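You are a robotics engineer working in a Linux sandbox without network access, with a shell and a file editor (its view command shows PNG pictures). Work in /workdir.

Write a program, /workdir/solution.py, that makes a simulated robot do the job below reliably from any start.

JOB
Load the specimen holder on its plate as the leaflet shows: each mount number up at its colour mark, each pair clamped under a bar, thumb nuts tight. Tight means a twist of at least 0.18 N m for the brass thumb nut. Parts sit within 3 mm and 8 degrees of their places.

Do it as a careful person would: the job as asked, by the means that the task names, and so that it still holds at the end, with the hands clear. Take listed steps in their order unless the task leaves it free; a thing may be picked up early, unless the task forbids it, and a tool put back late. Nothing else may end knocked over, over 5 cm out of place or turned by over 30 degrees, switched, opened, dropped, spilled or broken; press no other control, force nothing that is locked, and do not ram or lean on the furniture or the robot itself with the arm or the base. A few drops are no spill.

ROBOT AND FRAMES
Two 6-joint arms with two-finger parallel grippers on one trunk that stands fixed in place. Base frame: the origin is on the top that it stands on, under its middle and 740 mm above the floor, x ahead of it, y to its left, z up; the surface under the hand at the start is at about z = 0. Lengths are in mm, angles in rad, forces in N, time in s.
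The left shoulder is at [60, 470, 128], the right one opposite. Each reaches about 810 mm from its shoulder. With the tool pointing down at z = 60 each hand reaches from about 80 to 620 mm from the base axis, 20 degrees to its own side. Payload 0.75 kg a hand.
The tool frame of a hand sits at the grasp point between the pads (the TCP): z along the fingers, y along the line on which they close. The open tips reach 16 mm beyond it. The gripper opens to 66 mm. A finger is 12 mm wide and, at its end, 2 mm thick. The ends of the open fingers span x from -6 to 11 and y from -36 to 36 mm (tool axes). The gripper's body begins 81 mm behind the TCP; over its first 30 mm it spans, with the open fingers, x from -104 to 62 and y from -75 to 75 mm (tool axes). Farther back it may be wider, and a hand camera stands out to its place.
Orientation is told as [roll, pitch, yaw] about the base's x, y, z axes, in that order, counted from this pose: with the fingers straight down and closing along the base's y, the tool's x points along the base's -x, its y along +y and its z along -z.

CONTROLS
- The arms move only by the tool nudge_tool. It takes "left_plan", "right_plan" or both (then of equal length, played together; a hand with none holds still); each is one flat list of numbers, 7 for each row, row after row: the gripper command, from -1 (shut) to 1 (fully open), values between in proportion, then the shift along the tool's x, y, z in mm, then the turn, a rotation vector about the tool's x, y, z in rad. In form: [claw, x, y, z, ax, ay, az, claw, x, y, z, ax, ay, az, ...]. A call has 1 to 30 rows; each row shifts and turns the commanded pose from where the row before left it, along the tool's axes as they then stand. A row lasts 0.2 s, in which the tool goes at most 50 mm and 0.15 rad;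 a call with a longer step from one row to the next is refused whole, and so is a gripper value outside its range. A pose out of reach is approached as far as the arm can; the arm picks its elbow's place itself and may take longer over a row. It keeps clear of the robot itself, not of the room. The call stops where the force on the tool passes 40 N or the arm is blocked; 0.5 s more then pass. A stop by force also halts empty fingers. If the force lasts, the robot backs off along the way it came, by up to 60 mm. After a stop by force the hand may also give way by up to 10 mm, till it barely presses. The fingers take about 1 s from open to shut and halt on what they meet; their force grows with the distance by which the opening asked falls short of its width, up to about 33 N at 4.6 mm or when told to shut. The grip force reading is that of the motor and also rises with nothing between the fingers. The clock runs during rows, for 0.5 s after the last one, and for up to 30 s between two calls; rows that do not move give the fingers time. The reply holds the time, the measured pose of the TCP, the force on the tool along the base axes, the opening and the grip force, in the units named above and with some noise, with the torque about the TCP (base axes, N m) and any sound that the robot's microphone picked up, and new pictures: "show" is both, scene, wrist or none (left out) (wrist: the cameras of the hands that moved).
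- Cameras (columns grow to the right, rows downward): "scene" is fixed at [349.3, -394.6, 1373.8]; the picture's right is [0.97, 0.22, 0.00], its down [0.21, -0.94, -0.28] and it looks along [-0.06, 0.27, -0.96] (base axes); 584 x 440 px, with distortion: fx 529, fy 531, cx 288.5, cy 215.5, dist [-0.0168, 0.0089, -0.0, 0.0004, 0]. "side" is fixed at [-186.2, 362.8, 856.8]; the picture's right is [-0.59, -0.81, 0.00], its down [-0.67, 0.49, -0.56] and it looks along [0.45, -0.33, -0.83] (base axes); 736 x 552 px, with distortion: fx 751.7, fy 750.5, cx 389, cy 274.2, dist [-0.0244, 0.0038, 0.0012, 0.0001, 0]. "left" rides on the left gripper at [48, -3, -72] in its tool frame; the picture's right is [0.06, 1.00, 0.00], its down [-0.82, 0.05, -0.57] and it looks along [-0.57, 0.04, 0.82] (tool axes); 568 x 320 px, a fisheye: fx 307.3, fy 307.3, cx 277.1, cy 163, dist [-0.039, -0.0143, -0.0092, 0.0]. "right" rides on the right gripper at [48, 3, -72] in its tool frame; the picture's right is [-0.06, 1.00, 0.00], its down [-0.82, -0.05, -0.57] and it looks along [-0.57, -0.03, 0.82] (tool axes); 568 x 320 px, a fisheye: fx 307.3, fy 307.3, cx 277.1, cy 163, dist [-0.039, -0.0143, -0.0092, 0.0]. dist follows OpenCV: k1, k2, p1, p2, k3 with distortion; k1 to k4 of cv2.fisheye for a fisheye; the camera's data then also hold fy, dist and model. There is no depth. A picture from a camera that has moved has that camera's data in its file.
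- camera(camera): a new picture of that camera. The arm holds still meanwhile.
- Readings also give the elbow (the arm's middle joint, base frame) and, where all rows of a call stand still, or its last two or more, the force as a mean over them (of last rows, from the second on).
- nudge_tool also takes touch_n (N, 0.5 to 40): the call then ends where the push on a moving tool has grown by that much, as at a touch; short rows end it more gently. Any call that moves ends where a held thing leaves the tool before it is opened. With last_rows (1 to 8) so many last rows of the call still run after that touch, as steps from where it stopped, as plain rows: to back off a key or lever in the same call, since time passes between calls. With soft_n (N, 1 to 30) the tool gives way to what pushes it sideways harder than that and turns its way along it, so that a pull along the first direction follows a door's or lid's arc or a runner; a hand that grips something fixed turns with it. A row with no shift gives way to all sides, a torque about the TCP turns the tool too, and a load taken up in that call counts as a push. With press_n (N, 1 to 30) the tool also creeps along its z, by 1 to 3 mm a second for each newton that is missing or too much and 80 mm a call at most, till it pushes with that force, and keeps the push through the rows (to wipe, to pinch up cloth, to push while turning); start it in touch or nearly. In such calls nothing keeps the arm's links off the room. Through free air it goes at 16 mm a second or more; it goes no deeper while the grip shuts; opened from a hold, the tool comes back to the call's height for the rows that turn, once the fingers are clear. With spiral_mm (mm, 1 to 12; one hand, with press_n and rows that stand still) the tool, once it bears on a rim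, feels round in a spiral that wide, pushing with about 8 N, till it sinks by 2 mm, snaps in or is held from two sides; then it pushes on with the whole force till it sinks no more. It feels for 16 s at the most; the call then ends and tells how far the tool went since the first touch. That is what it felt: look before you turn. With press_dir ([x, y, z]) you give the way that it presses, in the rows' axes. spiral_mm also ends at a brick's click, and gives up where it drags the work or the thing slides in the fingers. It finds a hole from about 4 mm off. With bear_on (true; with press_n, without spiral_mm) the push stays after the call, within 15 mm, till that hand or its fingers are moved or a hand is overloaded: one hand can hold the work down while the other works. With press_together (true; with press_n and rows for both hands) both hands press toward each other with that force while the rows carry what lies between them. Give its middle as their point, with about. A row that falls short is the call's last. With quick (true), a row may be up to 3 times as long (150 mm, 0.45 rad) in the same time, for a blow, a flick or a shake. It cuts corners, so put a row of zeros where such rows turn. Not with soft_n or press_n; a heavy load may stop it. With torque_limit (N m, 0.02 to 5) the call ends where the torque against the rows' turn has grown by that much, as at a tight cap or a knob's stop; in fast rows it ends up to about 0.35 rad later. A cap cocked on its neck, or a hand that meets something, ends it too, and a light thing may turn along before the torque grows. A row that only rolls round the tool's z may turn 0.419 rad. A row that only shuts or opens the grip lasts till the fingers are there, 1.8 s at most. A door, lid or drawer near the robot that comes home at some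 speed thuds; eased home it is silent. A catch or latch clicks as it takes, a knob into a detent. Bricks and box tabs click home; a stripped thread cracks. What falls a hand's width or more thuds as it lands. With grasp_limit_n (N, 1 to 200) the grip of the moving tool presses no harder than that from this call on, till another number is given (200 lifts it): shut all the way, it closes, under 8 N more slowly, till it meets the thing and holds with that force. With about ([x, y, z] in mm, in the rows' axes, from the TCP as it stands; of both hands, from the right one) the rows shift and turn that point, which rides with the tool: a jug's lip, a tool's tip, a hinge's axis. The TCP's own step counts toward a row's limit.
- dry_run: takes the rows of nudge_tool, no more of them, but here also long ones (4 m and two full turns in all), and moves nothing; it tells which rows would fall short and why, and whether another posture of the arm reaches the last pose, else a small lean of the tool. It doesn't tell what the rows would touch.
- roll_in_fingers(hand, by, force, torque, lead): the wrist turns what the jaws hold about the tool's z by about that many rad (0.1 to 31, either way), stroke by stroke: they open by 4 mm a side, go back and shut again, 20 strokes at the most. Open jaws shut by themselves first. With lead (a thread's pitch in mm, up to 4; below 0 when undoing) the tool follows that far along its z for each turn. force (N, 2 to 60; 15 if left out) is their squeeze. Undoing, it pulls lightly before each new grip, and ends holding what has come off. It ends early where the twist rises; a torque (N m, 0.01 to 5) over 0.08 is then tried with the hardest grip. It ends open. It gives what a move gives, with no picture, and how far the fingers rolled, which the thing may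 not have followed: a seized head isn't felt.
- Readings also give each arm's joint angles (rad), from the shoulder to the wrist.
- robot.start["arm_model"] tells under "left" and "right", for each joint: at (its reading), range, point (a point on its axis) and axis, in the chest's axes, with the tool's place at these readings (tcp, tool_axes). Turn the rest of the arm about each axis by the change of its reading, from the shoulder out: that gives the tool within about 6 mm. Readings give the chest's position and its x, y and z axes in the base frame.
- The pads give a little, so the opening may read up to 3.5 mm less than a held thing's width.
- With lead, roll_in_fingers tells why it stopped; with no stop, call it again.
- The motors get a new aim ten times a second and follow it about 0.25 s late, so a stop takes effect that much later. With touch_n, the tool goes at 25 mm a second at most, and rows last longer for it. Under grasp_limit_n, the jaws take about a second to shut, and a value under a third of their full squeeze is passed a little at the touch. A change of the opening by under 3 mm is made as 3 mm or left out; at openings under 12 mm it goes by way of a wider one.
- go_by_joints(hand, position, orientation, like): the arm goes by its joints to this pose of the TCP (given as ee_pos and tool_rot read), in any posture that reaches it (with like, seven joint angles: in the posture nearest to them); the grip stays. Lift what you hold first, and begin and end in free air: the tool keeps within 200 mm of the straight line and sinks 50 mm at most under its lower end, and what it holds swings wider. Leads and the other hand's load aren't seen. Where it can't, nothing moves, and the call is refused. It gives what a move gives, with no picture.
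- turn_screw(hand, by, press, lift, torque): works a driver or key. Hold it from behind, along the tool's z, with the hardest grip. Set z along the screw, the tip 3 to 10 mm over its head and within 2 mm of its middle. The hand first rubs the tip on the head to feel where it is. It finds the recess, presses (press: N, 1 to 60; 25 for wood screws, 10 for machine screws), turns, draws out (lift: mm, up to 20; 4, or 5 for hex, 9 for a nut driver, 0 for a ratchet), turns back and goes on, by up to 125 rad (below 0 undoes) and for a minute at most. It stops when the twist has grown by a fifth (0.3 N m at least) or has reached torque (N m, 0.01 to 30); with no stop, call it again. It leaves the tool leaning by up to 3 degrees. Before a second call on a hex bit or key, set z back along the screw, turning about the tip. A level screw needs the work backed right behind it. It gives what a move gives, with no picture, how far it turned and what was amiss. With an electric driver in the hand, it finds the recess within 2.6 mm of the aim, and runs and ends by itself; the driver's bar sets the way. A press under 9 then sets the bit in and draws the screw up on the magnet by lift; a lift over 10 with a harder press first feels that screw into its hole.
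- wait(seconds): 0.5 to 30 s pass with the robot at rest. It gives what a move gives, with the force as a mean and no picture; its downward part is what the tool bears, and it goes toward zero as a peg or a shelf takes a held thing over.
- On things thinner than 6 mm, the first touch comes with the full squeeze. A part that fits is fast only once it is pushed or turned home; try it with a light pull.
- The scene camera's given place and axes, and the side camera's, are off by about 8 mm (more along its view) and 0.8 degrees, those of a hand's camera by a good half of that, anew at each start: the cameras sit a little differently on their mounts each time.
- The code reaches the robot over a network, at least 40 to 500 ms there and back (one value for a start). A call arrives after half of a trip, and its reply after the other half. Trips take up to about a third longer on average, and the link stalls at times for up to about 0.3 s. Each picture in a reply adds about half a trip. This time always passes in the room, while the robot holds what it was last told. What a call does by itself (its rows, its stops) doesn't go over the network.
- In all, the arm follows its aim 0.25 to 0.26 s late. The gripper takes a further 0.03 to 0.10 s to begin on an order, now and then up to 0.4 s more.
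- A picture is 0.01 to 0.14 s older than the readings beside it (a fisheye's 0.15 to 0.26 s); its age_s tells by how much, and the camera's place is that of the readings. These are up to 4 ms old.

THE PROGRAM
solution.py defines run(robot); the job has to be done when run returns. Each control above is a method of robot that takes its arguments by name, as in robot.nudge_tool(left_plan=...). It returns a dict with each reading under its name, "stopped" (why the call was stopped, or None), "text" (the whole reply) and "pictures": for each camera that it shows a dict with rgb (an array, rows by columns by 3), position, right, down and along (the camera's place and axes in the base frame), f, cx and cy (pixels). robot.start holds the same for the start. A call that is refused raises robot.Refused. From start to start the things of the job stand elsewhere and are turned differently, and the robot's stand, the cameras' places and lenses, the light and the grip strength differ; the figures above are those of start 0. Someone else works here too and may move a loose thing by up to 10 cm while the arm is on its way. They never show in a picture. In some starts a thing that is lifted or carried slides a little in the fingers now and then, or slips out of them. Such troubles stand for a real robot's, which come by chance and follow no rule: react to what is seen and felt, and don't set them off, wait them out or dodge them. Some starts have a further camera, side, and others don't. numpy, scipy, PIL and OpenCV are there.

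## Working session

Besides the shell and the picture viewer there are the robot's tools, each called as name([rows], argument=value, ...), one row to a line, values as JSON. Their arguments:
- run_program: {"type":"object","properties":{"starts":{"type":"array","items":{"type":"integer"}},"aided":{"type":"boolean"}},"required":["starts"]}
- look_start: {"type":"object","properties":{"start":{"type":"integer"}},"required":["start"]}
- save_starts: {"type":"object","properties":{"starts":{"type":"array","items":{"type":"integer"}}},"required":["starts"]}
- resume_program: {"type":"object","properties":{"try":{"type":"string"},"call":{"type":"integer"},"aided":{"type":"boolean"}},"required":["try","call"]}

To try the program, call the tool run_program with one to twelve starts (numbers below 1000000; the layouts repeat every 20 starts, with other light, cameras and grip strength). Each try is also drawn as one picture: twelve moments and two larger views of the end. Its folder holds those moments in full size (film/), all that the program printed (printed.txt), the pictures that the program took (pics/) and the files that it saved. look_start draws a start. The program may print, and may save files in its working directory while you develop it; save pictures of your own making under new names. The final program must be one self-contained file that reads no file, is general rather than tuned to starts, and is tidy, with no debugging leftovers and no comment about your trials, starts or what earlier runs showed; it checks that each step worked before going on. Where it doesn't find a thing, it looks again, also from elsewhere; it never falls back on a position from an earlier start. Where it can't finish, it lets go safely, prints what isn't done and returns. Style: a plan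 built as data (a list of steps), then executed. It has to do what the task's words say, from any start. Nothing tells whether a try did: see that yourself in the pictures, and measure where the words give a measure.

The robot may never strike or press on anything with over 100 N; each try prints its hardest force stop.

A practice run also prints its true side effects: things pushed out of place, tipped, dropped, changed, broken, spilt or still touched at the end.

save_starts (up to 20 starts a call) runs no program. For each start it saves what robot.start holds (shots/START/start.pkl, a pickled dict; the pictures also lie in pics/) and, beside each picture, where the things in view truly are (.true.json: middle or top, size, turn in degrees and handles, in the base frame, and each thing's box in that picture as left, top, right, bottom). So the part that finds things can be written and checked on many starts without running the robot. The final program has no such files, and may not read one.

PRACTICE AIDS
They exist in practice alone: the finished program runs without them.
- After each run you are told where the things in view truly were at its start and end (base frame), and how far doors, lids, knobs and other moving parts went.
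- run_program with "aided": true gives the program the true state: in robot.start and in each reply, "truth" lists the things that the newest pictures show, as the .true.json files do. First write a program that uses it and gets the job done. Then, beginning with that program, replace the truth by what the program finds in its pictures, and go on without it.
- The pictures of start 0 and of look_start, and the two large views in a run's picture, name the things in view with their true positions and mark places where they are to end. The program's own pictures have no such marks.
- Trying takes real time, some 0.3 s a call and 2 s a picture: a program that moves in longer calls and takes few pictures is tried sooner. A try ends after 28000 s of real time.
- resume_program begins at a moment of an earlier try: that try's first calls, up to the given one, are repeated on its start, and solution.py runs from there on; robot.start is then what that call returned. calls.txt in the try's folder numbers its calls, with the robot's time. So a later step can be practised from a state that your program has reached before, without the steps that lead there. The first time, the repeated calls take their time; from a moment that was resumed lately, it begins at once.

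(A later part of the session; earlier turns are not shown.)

View /workdir/v/m.png

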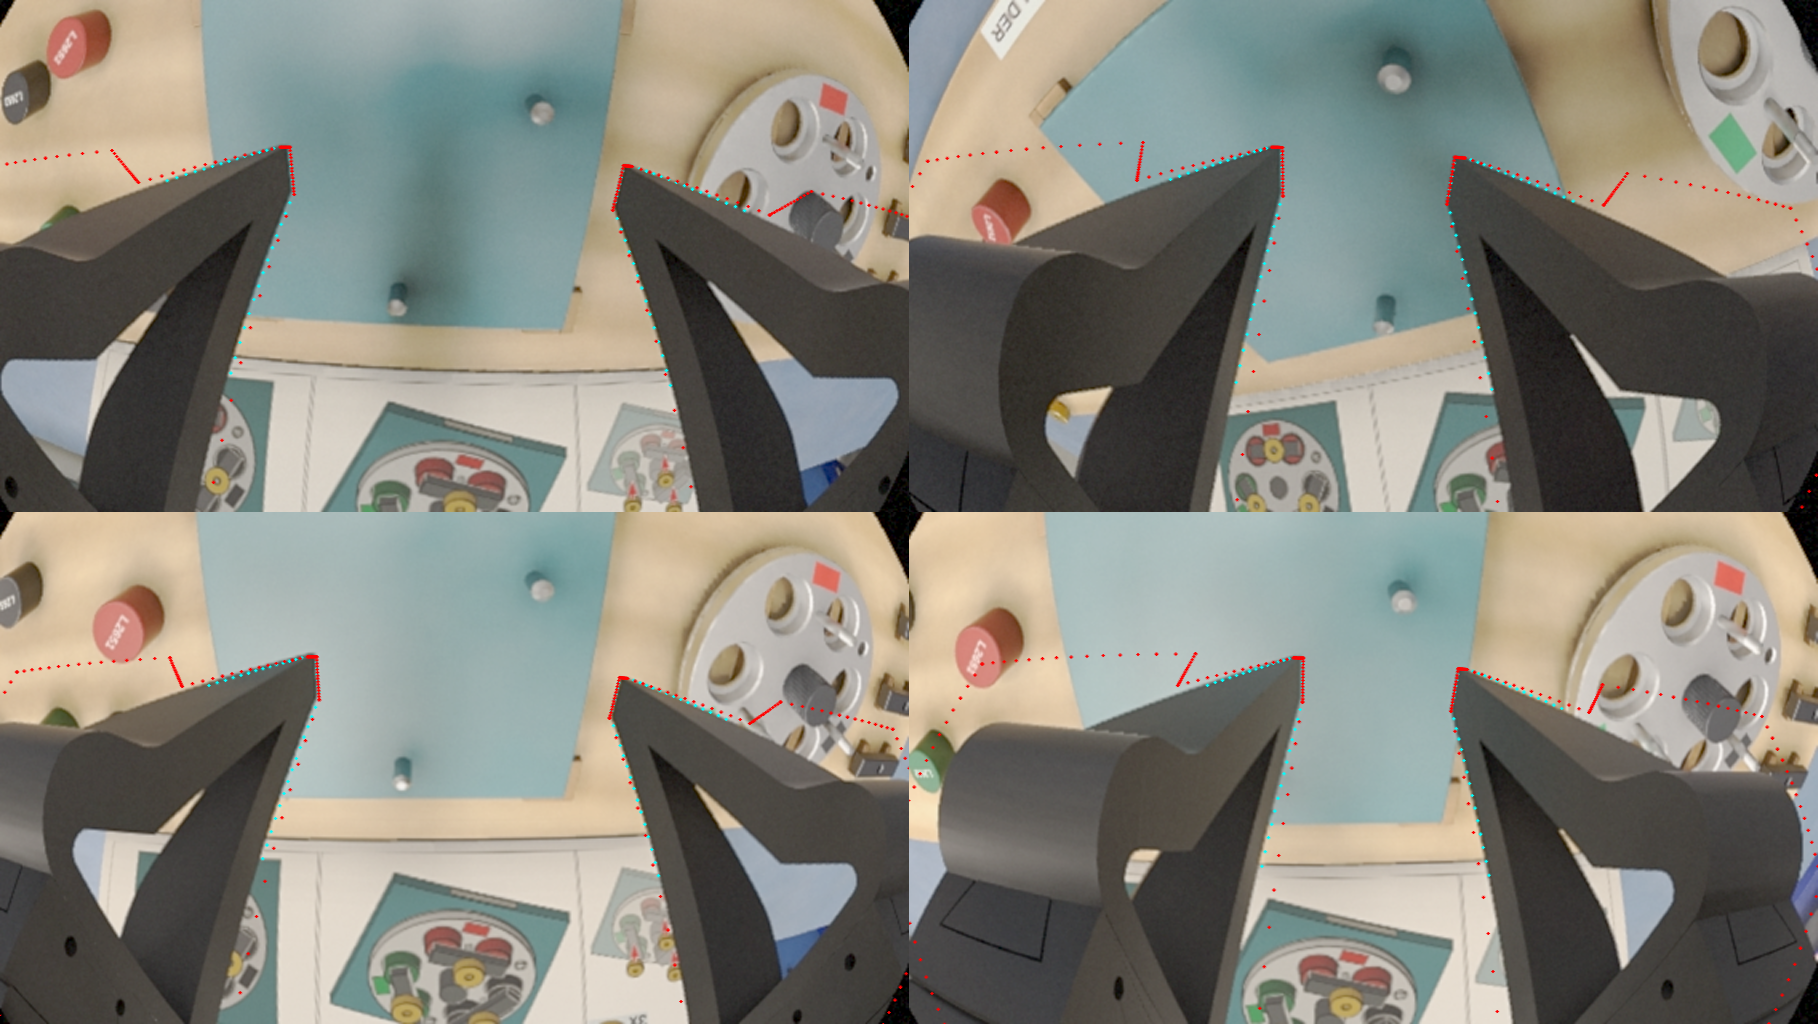

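```bash
cd /workdir; ls; echo; cat src/a_geom.py
```

```text
__pycache__
ba.pkl
dev.py
kin.py
mont.py
pics
plot.py
runs
shots
solution.py
src
start0
t1.py
t2.py
t3.py
t4.py
t5.py
t6.py
t7.py
t8.py
t9.py
v
vis0.py

import itertools
from dataclasses import dataclass, field
from functools import cached_property

import cv2
import numpy as np

cv2.setNumThreads(1)


# ---------------------------------------------------------------- poses

X, Y, Z = np.eye(3)
DEG = np.pi / 180


def unit(v):
    return v / (np.linalg.norm(v, axis=-1, keepdims=True) + 1e-12)


def rot(w):
    """Rotation matrix of a rotation vector."""
    return cv2.Rodrigues(np.asarray(w, float))[0]


def rotvec(R):
    """Rotation vector of a rotation matrix."""
    w = np.array([R[2, 1] - R[1, 2], R[0, 2] - R[2, 0], R[1, 0] - R[0, 1]]) / 2
    sin, cos = np.linalg.norm(w), (np.trace(R) - 1) / 2
    if sin < 1e-4 and cos < 0:
        return cv2.Rodrigues(np.ascontiguousarray(R))[0].ravel()
    return w * (np.arctan2(sin, cos) / sin if sin > 1e-12 else 1.0)


def pose(p=(0, 0, 0), R=np.eye(3)):
    T = np.eye(4)
    T[:3, :3], T[:3, 3] = R, p
    return T


def from_axes(p, axes):
    """Pose from three axes that are given with few digits."""
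    u, _, vt = np.linalg.svd(np.array(axes, float).T)
    return pose(p, u @ vt)


def inv(T):
    return pose(-T[:3, :3].T @ T[:3, 3], T[:3, :3].T)


def apply(T, P):
    return np.asarray(P, float) @ T[:3, :3].T + T[:3, 3]


def shifted(T, d):
    return pose(T[:3, 3] + d, T[:3, :3])


def nudged(T, x):
    """T shifted by x[:3] and turned about its own origin by x[3:], in the outer axes."""
    return pose(T[:3, 3] + x[:3], rot(x[3:]) @ T[:3, :3])


def gap(A, B):
    """The x for which nudged(B, x) is A."""
    return np.r_[A[:3, 3] - B[:3, 3], rotvec(A[:3, :3] @ B[:3, :3].T)]


def flat(p, yaw=0.0):
    return pose(p, rot(Z * yaw))


def yaw_of(T):
    return np.arctan2(T[1, 0], T[0, 0])


def tilt_of(T):
    return np.arccos(np.clip(T[2, 2], -1, 1))


def wrap(a, period=2 * np.pi):
    return (a + period / 2) % period - period / 2


def polar(r, a, z=0.0):
    return np.array([r * np.cos(a), r * np.sin(a), z])


DOWN = np.diag([-1.0, 1.0, -1.0])


def hand_pose(p, yaw=0.0, lean=0.0):
    """Tool pose with the fingers down, leaning by `lean` about the line on which they close."""
    return pose(p, rot(Z * yaw) @ rot(Y * lean) @ DOWN)


def spread(shift, turn, axes=np.eye(3)):
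    """Information matrix of a pose from its standard deviations (mm, degrees) along given axes."""
    L = np.zeros((6, 6))
    L[:3, :3] = axes @ np.diag(1 / np.square(np.ones(3) * shift)) @ axes.T
    L[3:, 3:] = axes @ np.diag(1 / np.square(np.ones(3) * turn * DEG)) @ axes.T
    return L


# ---------------------------------------------------------------- shapes

@dataclass
class Solid:
    """An upright box or cylinder in its part's frame, with round holes (x, y, radius)."""
    centre: np.ndarray
    half: np.ndarray
    round: bool
    holes: tuple = ()

    def distance(self, P):
        d = np.abs(P - self.centre)
        if self.round:
            d = np.c_[np.hypot(d[:, 0], d[:, 1]) - self.half[0], d[:, 2] - self.half[2]]
        else:
            d = d - self.half
        return np.linalg.norm(np.maximum(d, 0), axis=1) + np.minimum(d.max(1), 0)

    def hides(self, P, eye, margin):
        """Which of the points the solid, grown by margin, hides from the eye."""
        o, d, half = P - self.centre, eye - P + 1e-9, self.half + margin
        a, b = (-half - o) / d, (half - o) / d
        t0, t1 = np.maximum(np.minimum(a, b).max(1), 0), np.minimum(np.maximum(a, b).min(1), 1)
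        if self.round:
            dd, od = (d[:, :2] ** 2).sum(1), (o[:, :2] * d[:, :2]).sum(1)
            root = np.sqrt(np.maximum(od ** 2 - dd * ((o[:, :2] ** 2).sum(1) - half[0] ** 2), 0))
            t0, t1 = np.maximum(t0, (-od - root) / dd), np.minimum(t1, (-od + root) / dd)
        hidden = t1 > t0
        for x, y, r in self.holes:
            ends = [np.hypot(*(P[:, :2] + t[:, None] * d[:, :2] - (x, y)).T) for t in (t0, t1)]
            hidden &= np.maximum(*ends) > r - margin
        return hidden


def cylinder(r, z0, z1, at=(0, 0), holes=()):
    return Solid(np.array([at[0], at[1], (z0 + z1) / 2]), np.array([r, r, (z1 - z0) / 2]), True, holes)


def box(hx, hy, z0, z1, at=(0, 0), holes=()):
    return Solid(np.array([at[0], at[1], (z0 + z1) / 2]), np.array([hx, hy, (z1 - z0) / 2]), False, holes)


def ring(r, z, at=(0, 0), n=32):
    """Edge samples are rows of a point and its tangent."""
    a = (np.arange(n) + 0.5) * 2 * np.pi / n
    return np.c_[at[0] + r * np.cos(a), at[1] + r * np.sin(a), z + 0 * a, -np.sin(a), np.cos(a), 0 * a]


def line(a, b, step):
    a, b = np.array(a, float), np.array(b, float)
    n = max(2, round(np.linalg.norm(b - a) / step))
    t = (np.arange(n)[:, None] + 1) / (n + 1)
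    return np.c_[a + t * (b - a), np.tile(unit(b - a), (n, 1))]


CORNERS = np.array([(-1, -1), (1, -1), (1, 1), (-1, 1)])


def frame(hx, hy, z, step, at=(0, 0)):
    c = np.c_[CORNERS * (hx, hy) + at, np.full(4, z)]
    return np.vstack([line(c[i - 1], c[i], step) for i in range(4)])


def moved(T, edges):
    return np.c_[apply(T, edges[:, :3]), edges[:, 3:] @ T[:3, :3].T]


@dataclass
class Shape:
    solids: list
    edges: np.ndarray = field(default_factory=lambda: np.zeros((0, 6)))
    outlined: list = field(default_factory=list)

    def edges_from(self, eye):
        """The edges that the eye sees, with the outlines of the round sides."""
        E = [self.edges]
        for s in self.outlined:
            dx, dy = (eye - s.centre)[:2]
            if np.hypot(dx, dy) > 1.5 * s.half[0]:
                for side in (-1, 1):
                    p = s.centre + polar(s.half[0], np.arctan2(dy, dx) + side * np.arccos(s.half[0] / np.hypot(dx, dy)))
                    E.append(line(p - Z * s.half[2], p + Z * s.half[2], 3))
        E = np.vstack(E)
        return E[~self.hides(E[:, :3], eye, -0.3)]

    def hides(self, P, eye, margin):
        return np.any([s.hides(P, eye, margin) for s in self.solids], axis=0)

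    def distance(self, P):
        return np.min([s.distance(P) for s in self.solids], axis=0)


# The work's frame has its origin on the bench under the middle of the loading plate, x away from the robot.
BOARD_TOP, PLATE_TOP, PIN_TOP = 12.0, 24.0, 40.0
BOARD_MIDDLE, BOARD_HALF, PLATE_HALF = (-10.0, 0.0), (130.0, 400.0), 80.0
PINS = [polar(58, a * DEG) for a in (0, 120)]

# Heights on the disc count from its underside.
DISC_RADIUS, LEDGE, DISC_TOP, KNOB_TOP, STUD_TOP = 69.0, 3.0, 12.0, 34.0, 42.0
MARKS = {'red': 180 * DEG, 'green': 300 * DEG, 'black': 60 * DEG}
POCKETS = {c: [polar(45, a + s * 30 * DEG) for s in (-1, 1)] for c, a in MARKS.items()}
STUDS = {c: polar(39, a) for c, a in MARKS.items()}


def board_shape():
    pins = [cylinder(4, PLATE_TOP, PIN_TOP - 3, p) for p in PINS]
    solids = [box(*BOARD_HALF, 0, BOARD_TOP, BOARD_MIDDLE), box(PLATE_HALF, PLATE_HALF, BOARD_TOP, PLATE_TOP)]
    edges = [frame(*BOARD_HALF, BOARD_TOP, 7, BOARD_MIDDLE), frame(PLATE_HALF, PLATE_HALF, PLATE_TOP, 4)]
    return Shape(solids + pins, np.vstack(edges), pins)


def disc_shape():
    pockets = [p for pair in POCKETS.values() for p in pair]
    holes = tuple((p[0], p[1], 16.0) for p in pockets)
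    knob = cylinder(12, DISC_TOP, KNOB_TOP)
    studs = [cylinder(3, DISC_TOP, STUD_TOP - 1, p) for p in STUDS.values()]
    edges = [ring(DISC_RADIUS + 0.2, DISC_TOP, n=120), ring(12, KNOB_TOP)]
    edges += [ring(16.7, DISC_TOP, p, 20) for p in pockets] + [ring(12, LEDGE, p, 20) for p in pockets]
    edges += [ring(5.2, DISC_TOP, p, 8) for p in PINS]
    edges += [moved(flat(polar(60, a), a), frame(6, 11, DISC_TOP, 2.5)) for a in MARKS.values()]
    return Shape([cylinder(DISC_RADIUS, 0, DISC_TOP, holes=holes), knob] + studs, np.vstack(edges), [knob] + studs)


def mount_shape():
    body = cylinder(15, -11, 11)
    return Shape([body], np.vstack([ring(15, 11), ring(15, -11)]), [body])


def nut_shape():
    head, collar = cylinder(13, -2.5, 7.5), cylinder(7, -7.5, -2.5)
    rings = [ring(12.7, 7.5), ring(13, -2.5), ring(3.5, 7.5, n=16), ring(7, -7.5, n=16), ring(3.5, -7.5, n=12)]
    return Shape([head, collar], np.vstack(rings), [head, collar])


def bar_shape():
    posts = [line((*c, -5), (*c, 5), 3) for c in CORNERS * (33, 8)]
    faces = [e for z in (-5, 5) for e in (frame(33, 8, z, 3), ring(4.3, z, n=14))]
    return Shape([box(33, 8, -5, 5)], np.vstack(faces + posts))


@dataclass(eq=False)
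class Thing:
    kind: str
    shape: Shape
    T: np.ndarray
    colour: str = ''

    @property
    def p(self):
        return self.T[:3, 3]

    def distance(self, P):
        return self.shape.distance(apply(inv(self.T), P))

    def hides(self, P, eye, margin):
        back = inv(self.T)
        return self.shape.hides(apply(back, P), apply(back, eye), margin)

    def edges_from(self, eye):
        return moved(self.T, self.shape.edges_from(apply(inv(self.T), eye)))


SHAPES = {'disc': disc_shape(), 'mount': mount_shape(), 'nut': nut_shape(), 'bar': bar_shape()}
BOARD = Thing('board', board_shape(), np.eye(4))
```

```bash
cd /workdir; cat vis0.py; echo ------; cat kin.py; echo ------; cat dev.py; echo -----; cat solution.py
```

```text
import numpy as np, cv2, pickle
from kin import *
from scipy.ndimage import map_coordinates
class View:
    def __init__(s,pic):
        s.pic=pic; s.rgb=pic['rgb']; s.p=np.array(pic['position'],float)
        s.R=Rot.from_matrix(np.c_[pic['right'],pic['down'],pic['along']]).as_matrix()
        s.f=np.array([pic['f'],pic.get('fy',pic['f'])]); s.c=np.array([pic['cx'],pic['cy']]); s.k=np.array(pic.get('dist',[0]*5)); s.fish=pic.get('model')=='fisheye'
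        s.img=cv2.GaussianBlur(s.rgb.astype(np.float32),(0,0),0.7); s.lin=cv2.GaussianBlur((s.rgb.astype(np.float32)/255)**2.2,(0,0),0.7)
    def pix(s,C):
        x,y,z=C[...,0],C[...,1],C[...,2]; k=s.k
        if s.fish:
            r=np.hypot(x,y)+1e-9; t=np.minimum(np.arctan2(r,z),1.3); t2=t*t
            d=t*(1+t2*(k[0]+t2*(k[1]+t2*(k[2]+t2*k[3]))))/r
            u=np.stack([x*d,y*d],-1)
        else:
            x=x/z;y=y/z;r2=x*x+y*y; d=1+r2*(k[0]+r2*(k[1]+r2*k[4]))
            u=np.stack([x*d+2*k[2]*x*y+k[3]*(r2+2*x*x),y*d+k[2]*(r2+2*y*y)+2*k[3]*x*y],-1)
        return u*s.f+s.c
    def proj(s,P,p=None,R=None):
        p=s.p if p is None else p; R=s.R if R is None else R
        return s.pix((P-p)@R)
    def ray(s,uv):
        u=(np.asarray(uv,float)-s.c)/s.f; k=s.k
        if s.fish:
            d=np.linalg.norm(u,axis=-1,keepdims=True)+1e-9; t=d.copy()
            for _ in range(12): t2=t*t; t=np.minimum(d/(1+t2*(k[0]+t2*(k[1]+t2*(k[2]+t2*k[3])))),1.3)
            return np.concatenate([u/d*np.sin(t),np.cos(t)],-1)
        v=u.copy()
        for _ in range(5): r2=(v*v).sum(-1,keepdims=True); v=u/(1+r2*(k[0]+r2*k[1]))
        v=np.concatenate([v,np.ones_like(v[...,:1])],-1); return v/np.linalg.norm(v,axis=-1,keepdims=True)
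    def sample(s,uv):
        sh=uv.shape[:-1]; m=uv.reshape(-1,1,2).astype(np.float32)
        return np.concatenate([cv2.remap(s.lin,m[i:i+30000],None,cv2.INTER_LINEAR,borderMode=cv2.BORDER_REPLICATE) for i in range(0,len(m),30000)]).reshape(sh+(3,))
def load(run,cams=('left','right')):
    log=pickle.load(open(run+'/log.pkl','rb')); out=[]; st={}
    for n,k,r in log:
        st.update(r)
        if n=='camera' and k['camera'] in cams:
            v=View(r['pictures'][k['camera']]); h=k['camera']; v.h=h
            if h in('left','right'):
                v.tp=np.array(st[h+'_ee_pos']); v.tR=rpy(st[h+'_tool_rot']); v.q=np.array(st[h+'_joint angles'])[LIVE]; v.gap=st[h+'_finger_gap']
            v.truth=r.get('truth'); out.append(v)
    return log,out
def circle(c,r,z,n=24,a0=0,a1=2*np.pi):
    a=a0+(np.arange(n)+.5)/n*(a1-a0); P=np.c_[c[0]+r*np.cos(a),c[1]+r*np.sin(a),np.full(n,float(z))]; T=np.c_[-np.sin(a),np.cos(a),0*a]; return P,T
def poly(C,n=5):
    C=np.array(C,float); P=[];T=[]
    for a,b in zip(C,np.roll(C,-1,0)):
        t=(np.arange(n)+1)/(n+1); P.append(a+t[:,None]*(b-a)); T.append(np.tile((b-a)/np.linalg.norm(b-a),(n,1)))
    return np.vstack(P),np.vstack(T)
def draw(v,P,s=2,col=(255,255,0),im=None):
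    if im is None: im=cv2.resize(v.rgb[...,::-1],None,fx=s,fy=s,interpolation=cv2.INTER_CUBIC)
    for u in (v.proj(P) if P.shape[-1]==3 else P): cv2.circle(im,(int((u[0]+.5)*s*4-2),int((u[1]+.5)*s*4-2)),4,col,-1,cv2.LINE_AA,2)
    return im
def finger_mask(v):
    g=cv2.GaussianBlur(v.rgb,(0,0),1).astype(int); m=(g.max(2)<62).astype(np.uint8)
    m=cv2.morphologyEx(m,cv2.MORPH_OPEN,np.ones((7,7),np.uint8))
    n,l=cv2.connectedComponents(m); keep=set(l[-30:].ravel())|set(l[:, :3].ravel())|set(l[:,-3:].ravel()); keep.discard(0)
    m=np.isin(l,list(keep)).astype(np.uint8)
    m[:3]=m[-3:]=1; m[:,:3]=m[:,-3:]=1
    return cv2.dilate(m,np.ones((9,9),np.uint8))>0
def orient_maps(v,blur=1.5):
    I=np.sqrt(v.img+10)*16
    gx=cv2.Sobel(I,cv2.CV_32F,1,0,ksize=3)/8; gy=cv2.Sobel(I,cv2.CV_32F,0,1,ksize=3)/8
    a,b,c=(gx*gx).sum(2),(gx*gy).sum(2),(gy*gy).sum(2); M=[]
    for k in range(8):
        co,si=np.cos(k*np.pi/8),np.sin(k*np.pi/8)
        n=np.sqrt(np.maximum(a*co*co+2*b*co*si+c*si*si,0)); t=np.sqrt(np.maximum(a*si*si-2*b*co*si+c*co*co,0))
        m=np.clip((n-1.5*t)/12,0,1); m=cv2.GaussianBlur(cv2.dilate(m,np.ones((3,3))),(0,0),blur); m[v.mask]=0.2; M.append(m)
    return np.array(M)
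def proj_edges(v,P,T,p,R):
    u=v.proj(P,p,R); t=v.proj(P+0.1*T,p,R)-u; t/=np.linalg.norm(t,axis=1,keepdims=True)+1e-12
    return u,np.c_[-t[:,1],t[:,0]]
def inside(v,u):
    h,w=v.mask.shape; i=np.round(u).astype(int); ok=(i[:,0]>=0)&(i[:,0]<w)&(i[:,1]>=0)&(i[:,1]<h)
    ok[ok]=~v.mask[i[ok,1],i[ok,0]]; return ok
def coarse(v,P,T,W=32):
    M=np.pad(orient_maps(v),((0,0),(2*W,2*W),(2*W,2*W)),constant_values=0.2); best=(-1e9,)
    h,w=v.mask.shape; p0,R0_=v.p,v.R
    for it,(rs,zs) in enumerate([((-.06,-.03,0,.03,.06),(-8,0,8,16)),((-.03,-.015,0,.015,.03),(-6,-3,0,3,6))]):
      best=(-1e9,)
      for r in rs:
        for z in zs:
            R=R0_@rv([0,0,r]); p=p0+[0,0,z]; u,n=proj_edges(v,P,T,p,R); k=np.round(np.arctan2(n[:,1],n[:,0])/(np.pi/8)).astype(int)%8
            S=np.zeros((2*W+1,2*W+1),np.float32)
            for (x,y),kk in zip(np.round(u).astype(int),k):
                if -W<x<w+W-1 and -W<y<h+W-1: S+=M[kk,y+W:y+3*W+1,x+W:x+3*W+1]-0.2
            j=np.unravel_index(S.argmax(),S.shape)
            if S.max()>best[0]: best=(S.max(),p,R@rv([(j[0]-W)/v.f[0],-(j[1]-W)/v.f[0],0]))
      p0,R0_=best[1:]
    return best[1],best[2]
def find_edges(v,u,n,L):
    s=np.arange(-L-1,L+1.01,0.5); prof=v.sample(u[:,None]+s[None,:,None]*n[:,None])
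    m=(prof.mean(1,keepdims=True)+.01)**-0.545*116; g=np.linalg.norm((prof[:,2:]-prof[:,:-2])*m,axis=2); s=s[1:-1]
    pk=(g[:,1:-1]>=g[:,:-2])&(g[:,1:-1]>=g[:,2:])
    sc=g[:,1:-1]*pk*np.exp(-.5*(s[1:-1]/(0.8*L))**2); j=sc.argmax(1)+1; i=np.arange(len(u))
    a,b,c=g[i,j-1],g[i,j],g[i,j+1]; d=s[j]+0.5*np.clip(0.5*(a-c)/(a-2*b+c-1e-9),-1,1)
    return d,b*(sc.max(1)>0)
def refine(v,P,T,p,R,Ls=(6,5,4,3,3,2,2)):
    for L in Ls:
        u,n=proj_edges(v,P,T,p,R); ok=inside(v,u); d,g=find_edges(v,u,n,L); ok&=g>5
        J=np.stack([((v.proj(P,p+e[:3],rv(e[3:])@R)-u)*n).sum(1) for e in np.diag([.1]*3+[.001]*3)],1)
        x=np.zeros(6)
        for _ in range(5):
            w=ok/(1+((d-J@x)/(0.25*L))**2); x=np.linalg.solve(J.T@(J*w[:,None])+1e-4*np.eye(6),J.T@(w*d))
        p=p+x[:3]*.1; R=rv(x[3:]*.001)@R
    return p,R,(ok&(np.abs(d)<1)).sum(),inside(v,u).sum()
------
import numpy as np
from scipy.spatial.transform import Rotation as Rot
R0=np.diag([-1.,1,-1])
def rv(v): return Rot.from_rotvec(v).as_matrix()
def logr(R): return Rot.from_matrix(R).as_rotvec()
def rpy(r): return Rot.from_euler('xyz',r).as_matrix()@R0
LIVE=[0,1,3,4,5,6]
class Kin:
    def __init__(s,start,hand):
        m=start['arm_model'][hand]
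        s.at=np.array(m['at'])[LIVE]; s.pt=np.array(m['point'])[LIVE]+[0,0,128.]; s.ax=np.array(m['axis'])[LIVE]
        s.ax/=np.linalg.norm(s.ax,axis=1)[:,None]
        s.rng=np.array(m['range'])[LIVE]
        s.p=np.array(m['tcp'])+[0,0,128.]; s.R=Rot.from_matrix(np.array(m['tool_axes']).T).as_matrix()
    def fk(s,q,full=False):
        R=np.eye(3); t=np.zeros(3); P=[];A=[]
        for i in range(6):
            P.append(R@s.pt[i]+t); A.append(R@s.ax[i])
            r=rv(s.ax[i]*(q[i]-s.at[i])); t=t+R@(s.pt[i]-r@s.pt[i]); R=R@r
        p=R@s.p+t; P=np.array(P);A=np.array(A)
        J=np.vstack([np.cross(A,p-P).T,A.T])
        if full: return p,R@s.R,J,P,A
        return p,R@s.R,J
    def ik(s,p,R,q):
        q=np.array(q,float)
        for _ in range(40):
            a,B,J=s.fk(q); e=np.r_[p-a,logr(R@B.T)*200]; J=J.copy(); J[3:]*=200
            d=np.linalg.solve(J.T@J+1.0*np.eye(6),J.T@e); q+=d*min(1,0.4/np.abs(d).max()) if np.abs(d).max()>0 else 0
            if np.abs(e).max()<1e-3: break
        return q
------
import numpy as np, pickle, time
from kin import *
class Dev:
    def __init__(s,robot):
        s.robot=robot; s.log=[]; s.r=dict(robot.start); s.log.append(('start',{},robot.start))
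        s.K={h:Kin(robot.start,h) for h in('left','right')}
        s.pc={h:np.array(s.r[h+'_ee_pos']) for h in s.K}; s.Rc={h:rpy(s.r[h+'_tool_rot']) for h in s.K}
        s.g={h:1. for h in s.K}
    def call(s,name,**k):
        t=time.time(); r=getattr(s.robot,name)(**k); r['real']=time.time()-t
        r['cmd']={h:(s.pc[h].copy(),s.Rc[h].copy()) for h in s.K}
        s.log.append((name,k,r)); s.r.update({a:b for a,b in r.items() if a!='pictures'}); 
        if r.get('stopped'): print('STOP',name,r['stopped'])
        return r
    def pose(s,h): return np.array(s.r[h+'_ee_pos']),rpy(s.r[h+'_tool_rot'])
    def q(s,h):
        p,R=s.pose(h); return s.K[h].ik(p,R,np.array(s.r[h+'_joint angles'])[LIVE])
    def rows(s,h,p,R,step=30,n=None,g=None):
        if g is not None: s.g[h]=g
        p0,R0_=s.pc[h],s.Rc[h]; w=logr(R0_.T@R)
        n=n or max(1,int(np.ceil(max(np.linalg.norm(p-p0)/step,np.linalg.norm(w)/0.12))))
        out=[]
        for i in range(n):
            out+=[s.g[h]]+list((R0_@rv(w*i/n)).T@(p-p0)/n)+list(w/n)
        s.pc[h]=np.array(p,float); s.Rc[h]=R
        return [float(x) for x in out]
    def move(s,h,p,R,step=30,g=None,still=0,n=None,**k):
        rows=s.rows(h,np.array(p,float),R,step,n=n,g=g)+[s.g[h],0,0,0,0,0,0]*still
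        while len(rows)>210:
            s.call('nudge_tool',**{h+'_plan':rows[:210]}); rows=rows[210:]
        return s.call('nudge_tool',**{h+'_plan':rows},**k)
    def snap(s,c): return s.call('camera',camera=c)['pictures'][c]
    def save(s): pickle.dump(s.log,open('log.pkl','wb'))
-----
import sys; sys.path.insert(0,'/workdir')
from dev import *
def run(robot):
    D=Dev(robot)
    T=robot.start['truth']
    dy=[t for t in T if 'disc' in t['name']][0]['centre'][1]-160
    D.move('right',[250,-380,250],rpy([0,0,0]))
    def look(h,p,r,g=1):
        D.move(h,[p[0],p[1]+dy,p[2]],rpy(r),g=g,still=1); D.snap(h)
    L='left'
    look(L,[290,290,160],[0,0,0]); look(L,[290,300,80],[0,0,0])
    look(L,[290,160,180],[0,0,0]); look(L,[290,160,110],[0,0,0]); look(L,[310,160,95],[0,0.5,0]); look(L,[300,160,150],[0,0.6,0])
    look(L,[320,160,110],[0,0,-0.8]);look(L,[320,160,110],[0,0,-1.57]); look(L,[320,160,110],[0,0,0.8]); look(L,[260,160,90],[0,0,0])
    look(L,[240,160,70],[0,-0.3,0])
    look(L,[290,-20,130],[0,0,0]); look(L,[290,0,100],[0,0,-0.8]); look(L,[300,10,90],[0,0,-1.57]); look(L,[300,0,130],[0,0.6,0])
    for g in (0.5,0,-0.5,-1): look(L,[290,0,120],[0,0,0],g)
    D.move(L,[250,380,250],rpy([0,0,0]),g=1)
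    R='right'
    look(R,[290,-380,140],[0,0,0]);look(R,[290,-230,160],[0,0,0]); look(R,[250,-235,80],[0,0,0]); look(R,[300,-365,60],[0,0,0]); look(R,[260,-365,50],[0,-0.4,0])
    look(R,[290,-100,140],[0,0,0]); look(R,[290,-70,100],[0,0,0.8]); look(R,[300,-80,90],[0,0,1.57]);look(R,[300,-80,130],[0,0.6,0])
    for g in (0.5,0,-0.5,-1): look(R,[290,-80,120],[0,0,0],g)
    D.move(R,[250,-380,250],rpy([0,0,0]),g=1)
    D.snap('scene')
    D.save()
```

View /workdir/start0/pics/000_scene.png

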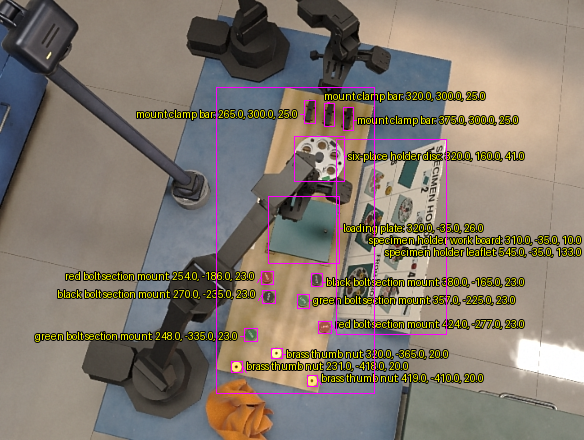

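```bash
cd /workdir; cat mont.py; cat t5.py; ls runs runs/004_start0 runs/004_start0/pics | head -80; cat shots/0/pics/*scene.true.json | head -c 1500
```

```text
import sys, cv2, numpy as np
def montage(imgs, cols, out, scale=1.0):
    imgs=[cv2.resize(i,None,fx=scale,fy=scale,interpolation=cv2.INTER_CUBIC if scale>1 else cv2.INTER_AREA) if scale!=1 else i for i in imgs]
    h=max(i.shape[0] for i in imgs); w=max(i.shape[1] for i in imgs)
    rows=(len(imgs)+cols-1)//cols
    M=np.zeros((rows*h,cols*w,3),np.uint8)
    for k,i in enumerate(imgs):
        M[(k//cols)*h:(k//cols)*h+i.shape[0],(k%cols)*w:(k%cols)*w+i.shape[1]]=i
    cv2.imwrite(out,M)
if __name__=='__main__':
    out=sys.argv[1]; cols=int(sys.argv[2]); sc=float(sys.argv[3])
    ims=[]
    for f in sys.argv[4:]:
        i=cv2.imread(f); cv2.putText(i,'/'.join(f.split('/')[-3:]),(3,12),0,0.4,(0,255,255),1); ims.append(i)
    montage(ims,cols,out,sc)
from vis0 import *
from scipy.optimize import least_squares
np.set_printoptions(precision=2,suppress=True,linewidth=200)
G,F=pickle.load(open('ba.pkl','rb'))
for s in(0,1,7):
    log,V=load(f'runs/004_start{s}'); K=Kin(log[0][2],'left')
    D=[(V[i],p,R) for ss,i,p,R,sc in F if ss==s and i<15]
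    for v,p,R in D: v.q=K.ik(v.tp,v.tR,v.q); v.cp=v.tR.T@(v.p-v.tp); v.cR=v.tR.T@v.R
    def res(x,mode):
        o=[]
        for v,p,R in D:
            if mode=='joint': a,B,_=K.fk(v.q+x[6:12])
            elif mode=='joint+base': a,B,_=K.fk(v.q+x[6:12]); a=a+x[12:15]
            elif mode=='joint+base6': a,B,_=K.fk(v.q+x[6:12]); a=rv(x[15:18])@a+x[12:15]; B=rv(x[15:18])@B
            elif mode=='rot@tcp': a=v.tp+x[6:9]; B=rv(x[9:12])@v.tR
            elif mode=='rigid': a=rv(x[9:12])@v.tp+x[6:9]; B=rv(x[9:12])@v.tR
            cp=a+B@(v.cp+x[:3]); cR=B@rv(x[3:6])@v.cR
            o.append(np.r_[cp-p,np.degrees(logr(cR@R.T))*3])
        return np.r_[np.ravel(o),x[3:6]*30,x[12:15]*.01,x[15:]*.01]
    for mode in('joint','joint+base','joint+base6','rot@tcp','rigid'):
        r=least_squares(res,np.zeros(18),args=(mode,)); x=r.x; e=r.fun[:len(D)*6].reshape(-1,6)
        print(s,mode,'rms',np.sqrt((e**2).mean(0))/[1,1,1,3,3,3],'cam',x[:3],np.degrees(x[3:6]),np.degrees(x[6:12]) if 'joint' in mode else x[6:9],x[12:15],np.degrees(x[15:]))
runs:
002_start0
003_start0
004_start0
004_start1
004_start7

runs/004_start0:
calls.txt
film
film.png
log.pkl
pics
printed.txt
solution.py

runs/004_start0/pics:
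000_left.json
000_left.png
000_right.json
000_right.png
000_scene.json
000_scene.png
000_side.json
000_side.png
003_left.json
003_left.png
006_left.json
006_left.png
008_left.json
008_left.png
010_left.json
010_left.png
013_left.json
013_left.png
015_left.json
015_left.png
017_left.json
017_left.png
020_left.json
020_left.png
023_left.json
023_left.png
025_left.json
025_left.png
027_left.json
027_left.png
030_left.json
030_left.png
032_left.json
032_left.png
035_left.json
035_left.png
037_left.json
037_left.png
039_left.json
039_left.png
042_left.json
042_left.png
044_left.json
044_left.png
046_left.json
046_left.png
050_right.json
050_right.png
052_right.json
052_right.png
055_right.json
055_right.png
057_right.json
057_right.png
059_right.json
059_right.png
062_right.json
062_right.png
064_right.json
064_right.png
066_right.json
066_right.png
069_right.json
{"time_s": 0.0, "things": [{"name": "six-place holder disc", "centre": [320.0, 160.0, 41.0], "size": [138.0, 138.0, 42.0], "yaw": -90.0, "tilt": 0, "foot_top_z": [20.0, 62.0], "box": [294, 136, 344, 181]}, {"name": "red bolt section mount", "centre": [254.0, -186.0, 23.0], "size": [30.0, 30.0, 22.0], "yaw": -54.0, "tilt": 0, "foot_top_z": [12.0, 34.0], "box": [261, 271, 273, 284]}, {"name": "red bolt section mount", "centre": [424.0, -277.0, 23.0], "size": [30.0, 30.0, 22.0], "yaw": 18.0, "tilt": 0, "foot_top_z": [12.0, 34.0], "box": [318, 321, 331, 333]}, {"name": "mount clamp bar", "centre": [265.0, 300.0, 25.0], "size": [66.0, 16.0, 10.0], "yaw": -90.0, "tilt": 0, "foot_top_z": [20.0, 30.0], "box": [304, 100, 315, 123]}, {"name": "green bolt section mount", "centre": [357.0, -225.0, 23.0], "size": [30.0, 30.0, 22.0], "yaw": -34.0, "tilt": 0, "foot_top_z": [12.0, 34.0], "box": [297, 294, 309, 308]}, {"name": "green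 bolt section mount", "centre": [248.0, -335.0, 23.0], "size": [30.0, 30.0, 22.0], "yaw": -45.0, "tilt": 0, "foot_top_z": [12.0, 34.0], "box": [244, 328, 257, 341]}, {"name": "mount clamp bar", "centre": [320.0, 300.0, 25.0], "size": [66.0, 16.0, 10.0], "yaw": -90.0, "tilt": 0, "foot_top_z": [20.0, 30.0], "box": [324, 103, 334, 126]}, {"name": "black bolt section mount", "centre": [380.0, -165.0, 23.0], "size": [30.0, 30.0, 22.0], "yaw": 109.0, "tilt": 0, "foot_top_z": [12.0, 34.0], "box": [311, 273, 322, 286]}, {"name": "black bolt section mount", "centre": [270.
```

```bash
cd /workdir; ls pics; python3 mont.py v/m.png 3 1 runs/004_start0/pics/{003,010,015,030,044}_left.png runs/004_start0/pics/{050,052,055,057}_right.png; python3 mont.py v/m2.png 1 1.5 start0/pics/000_side.png
```

```text
(no output)
```

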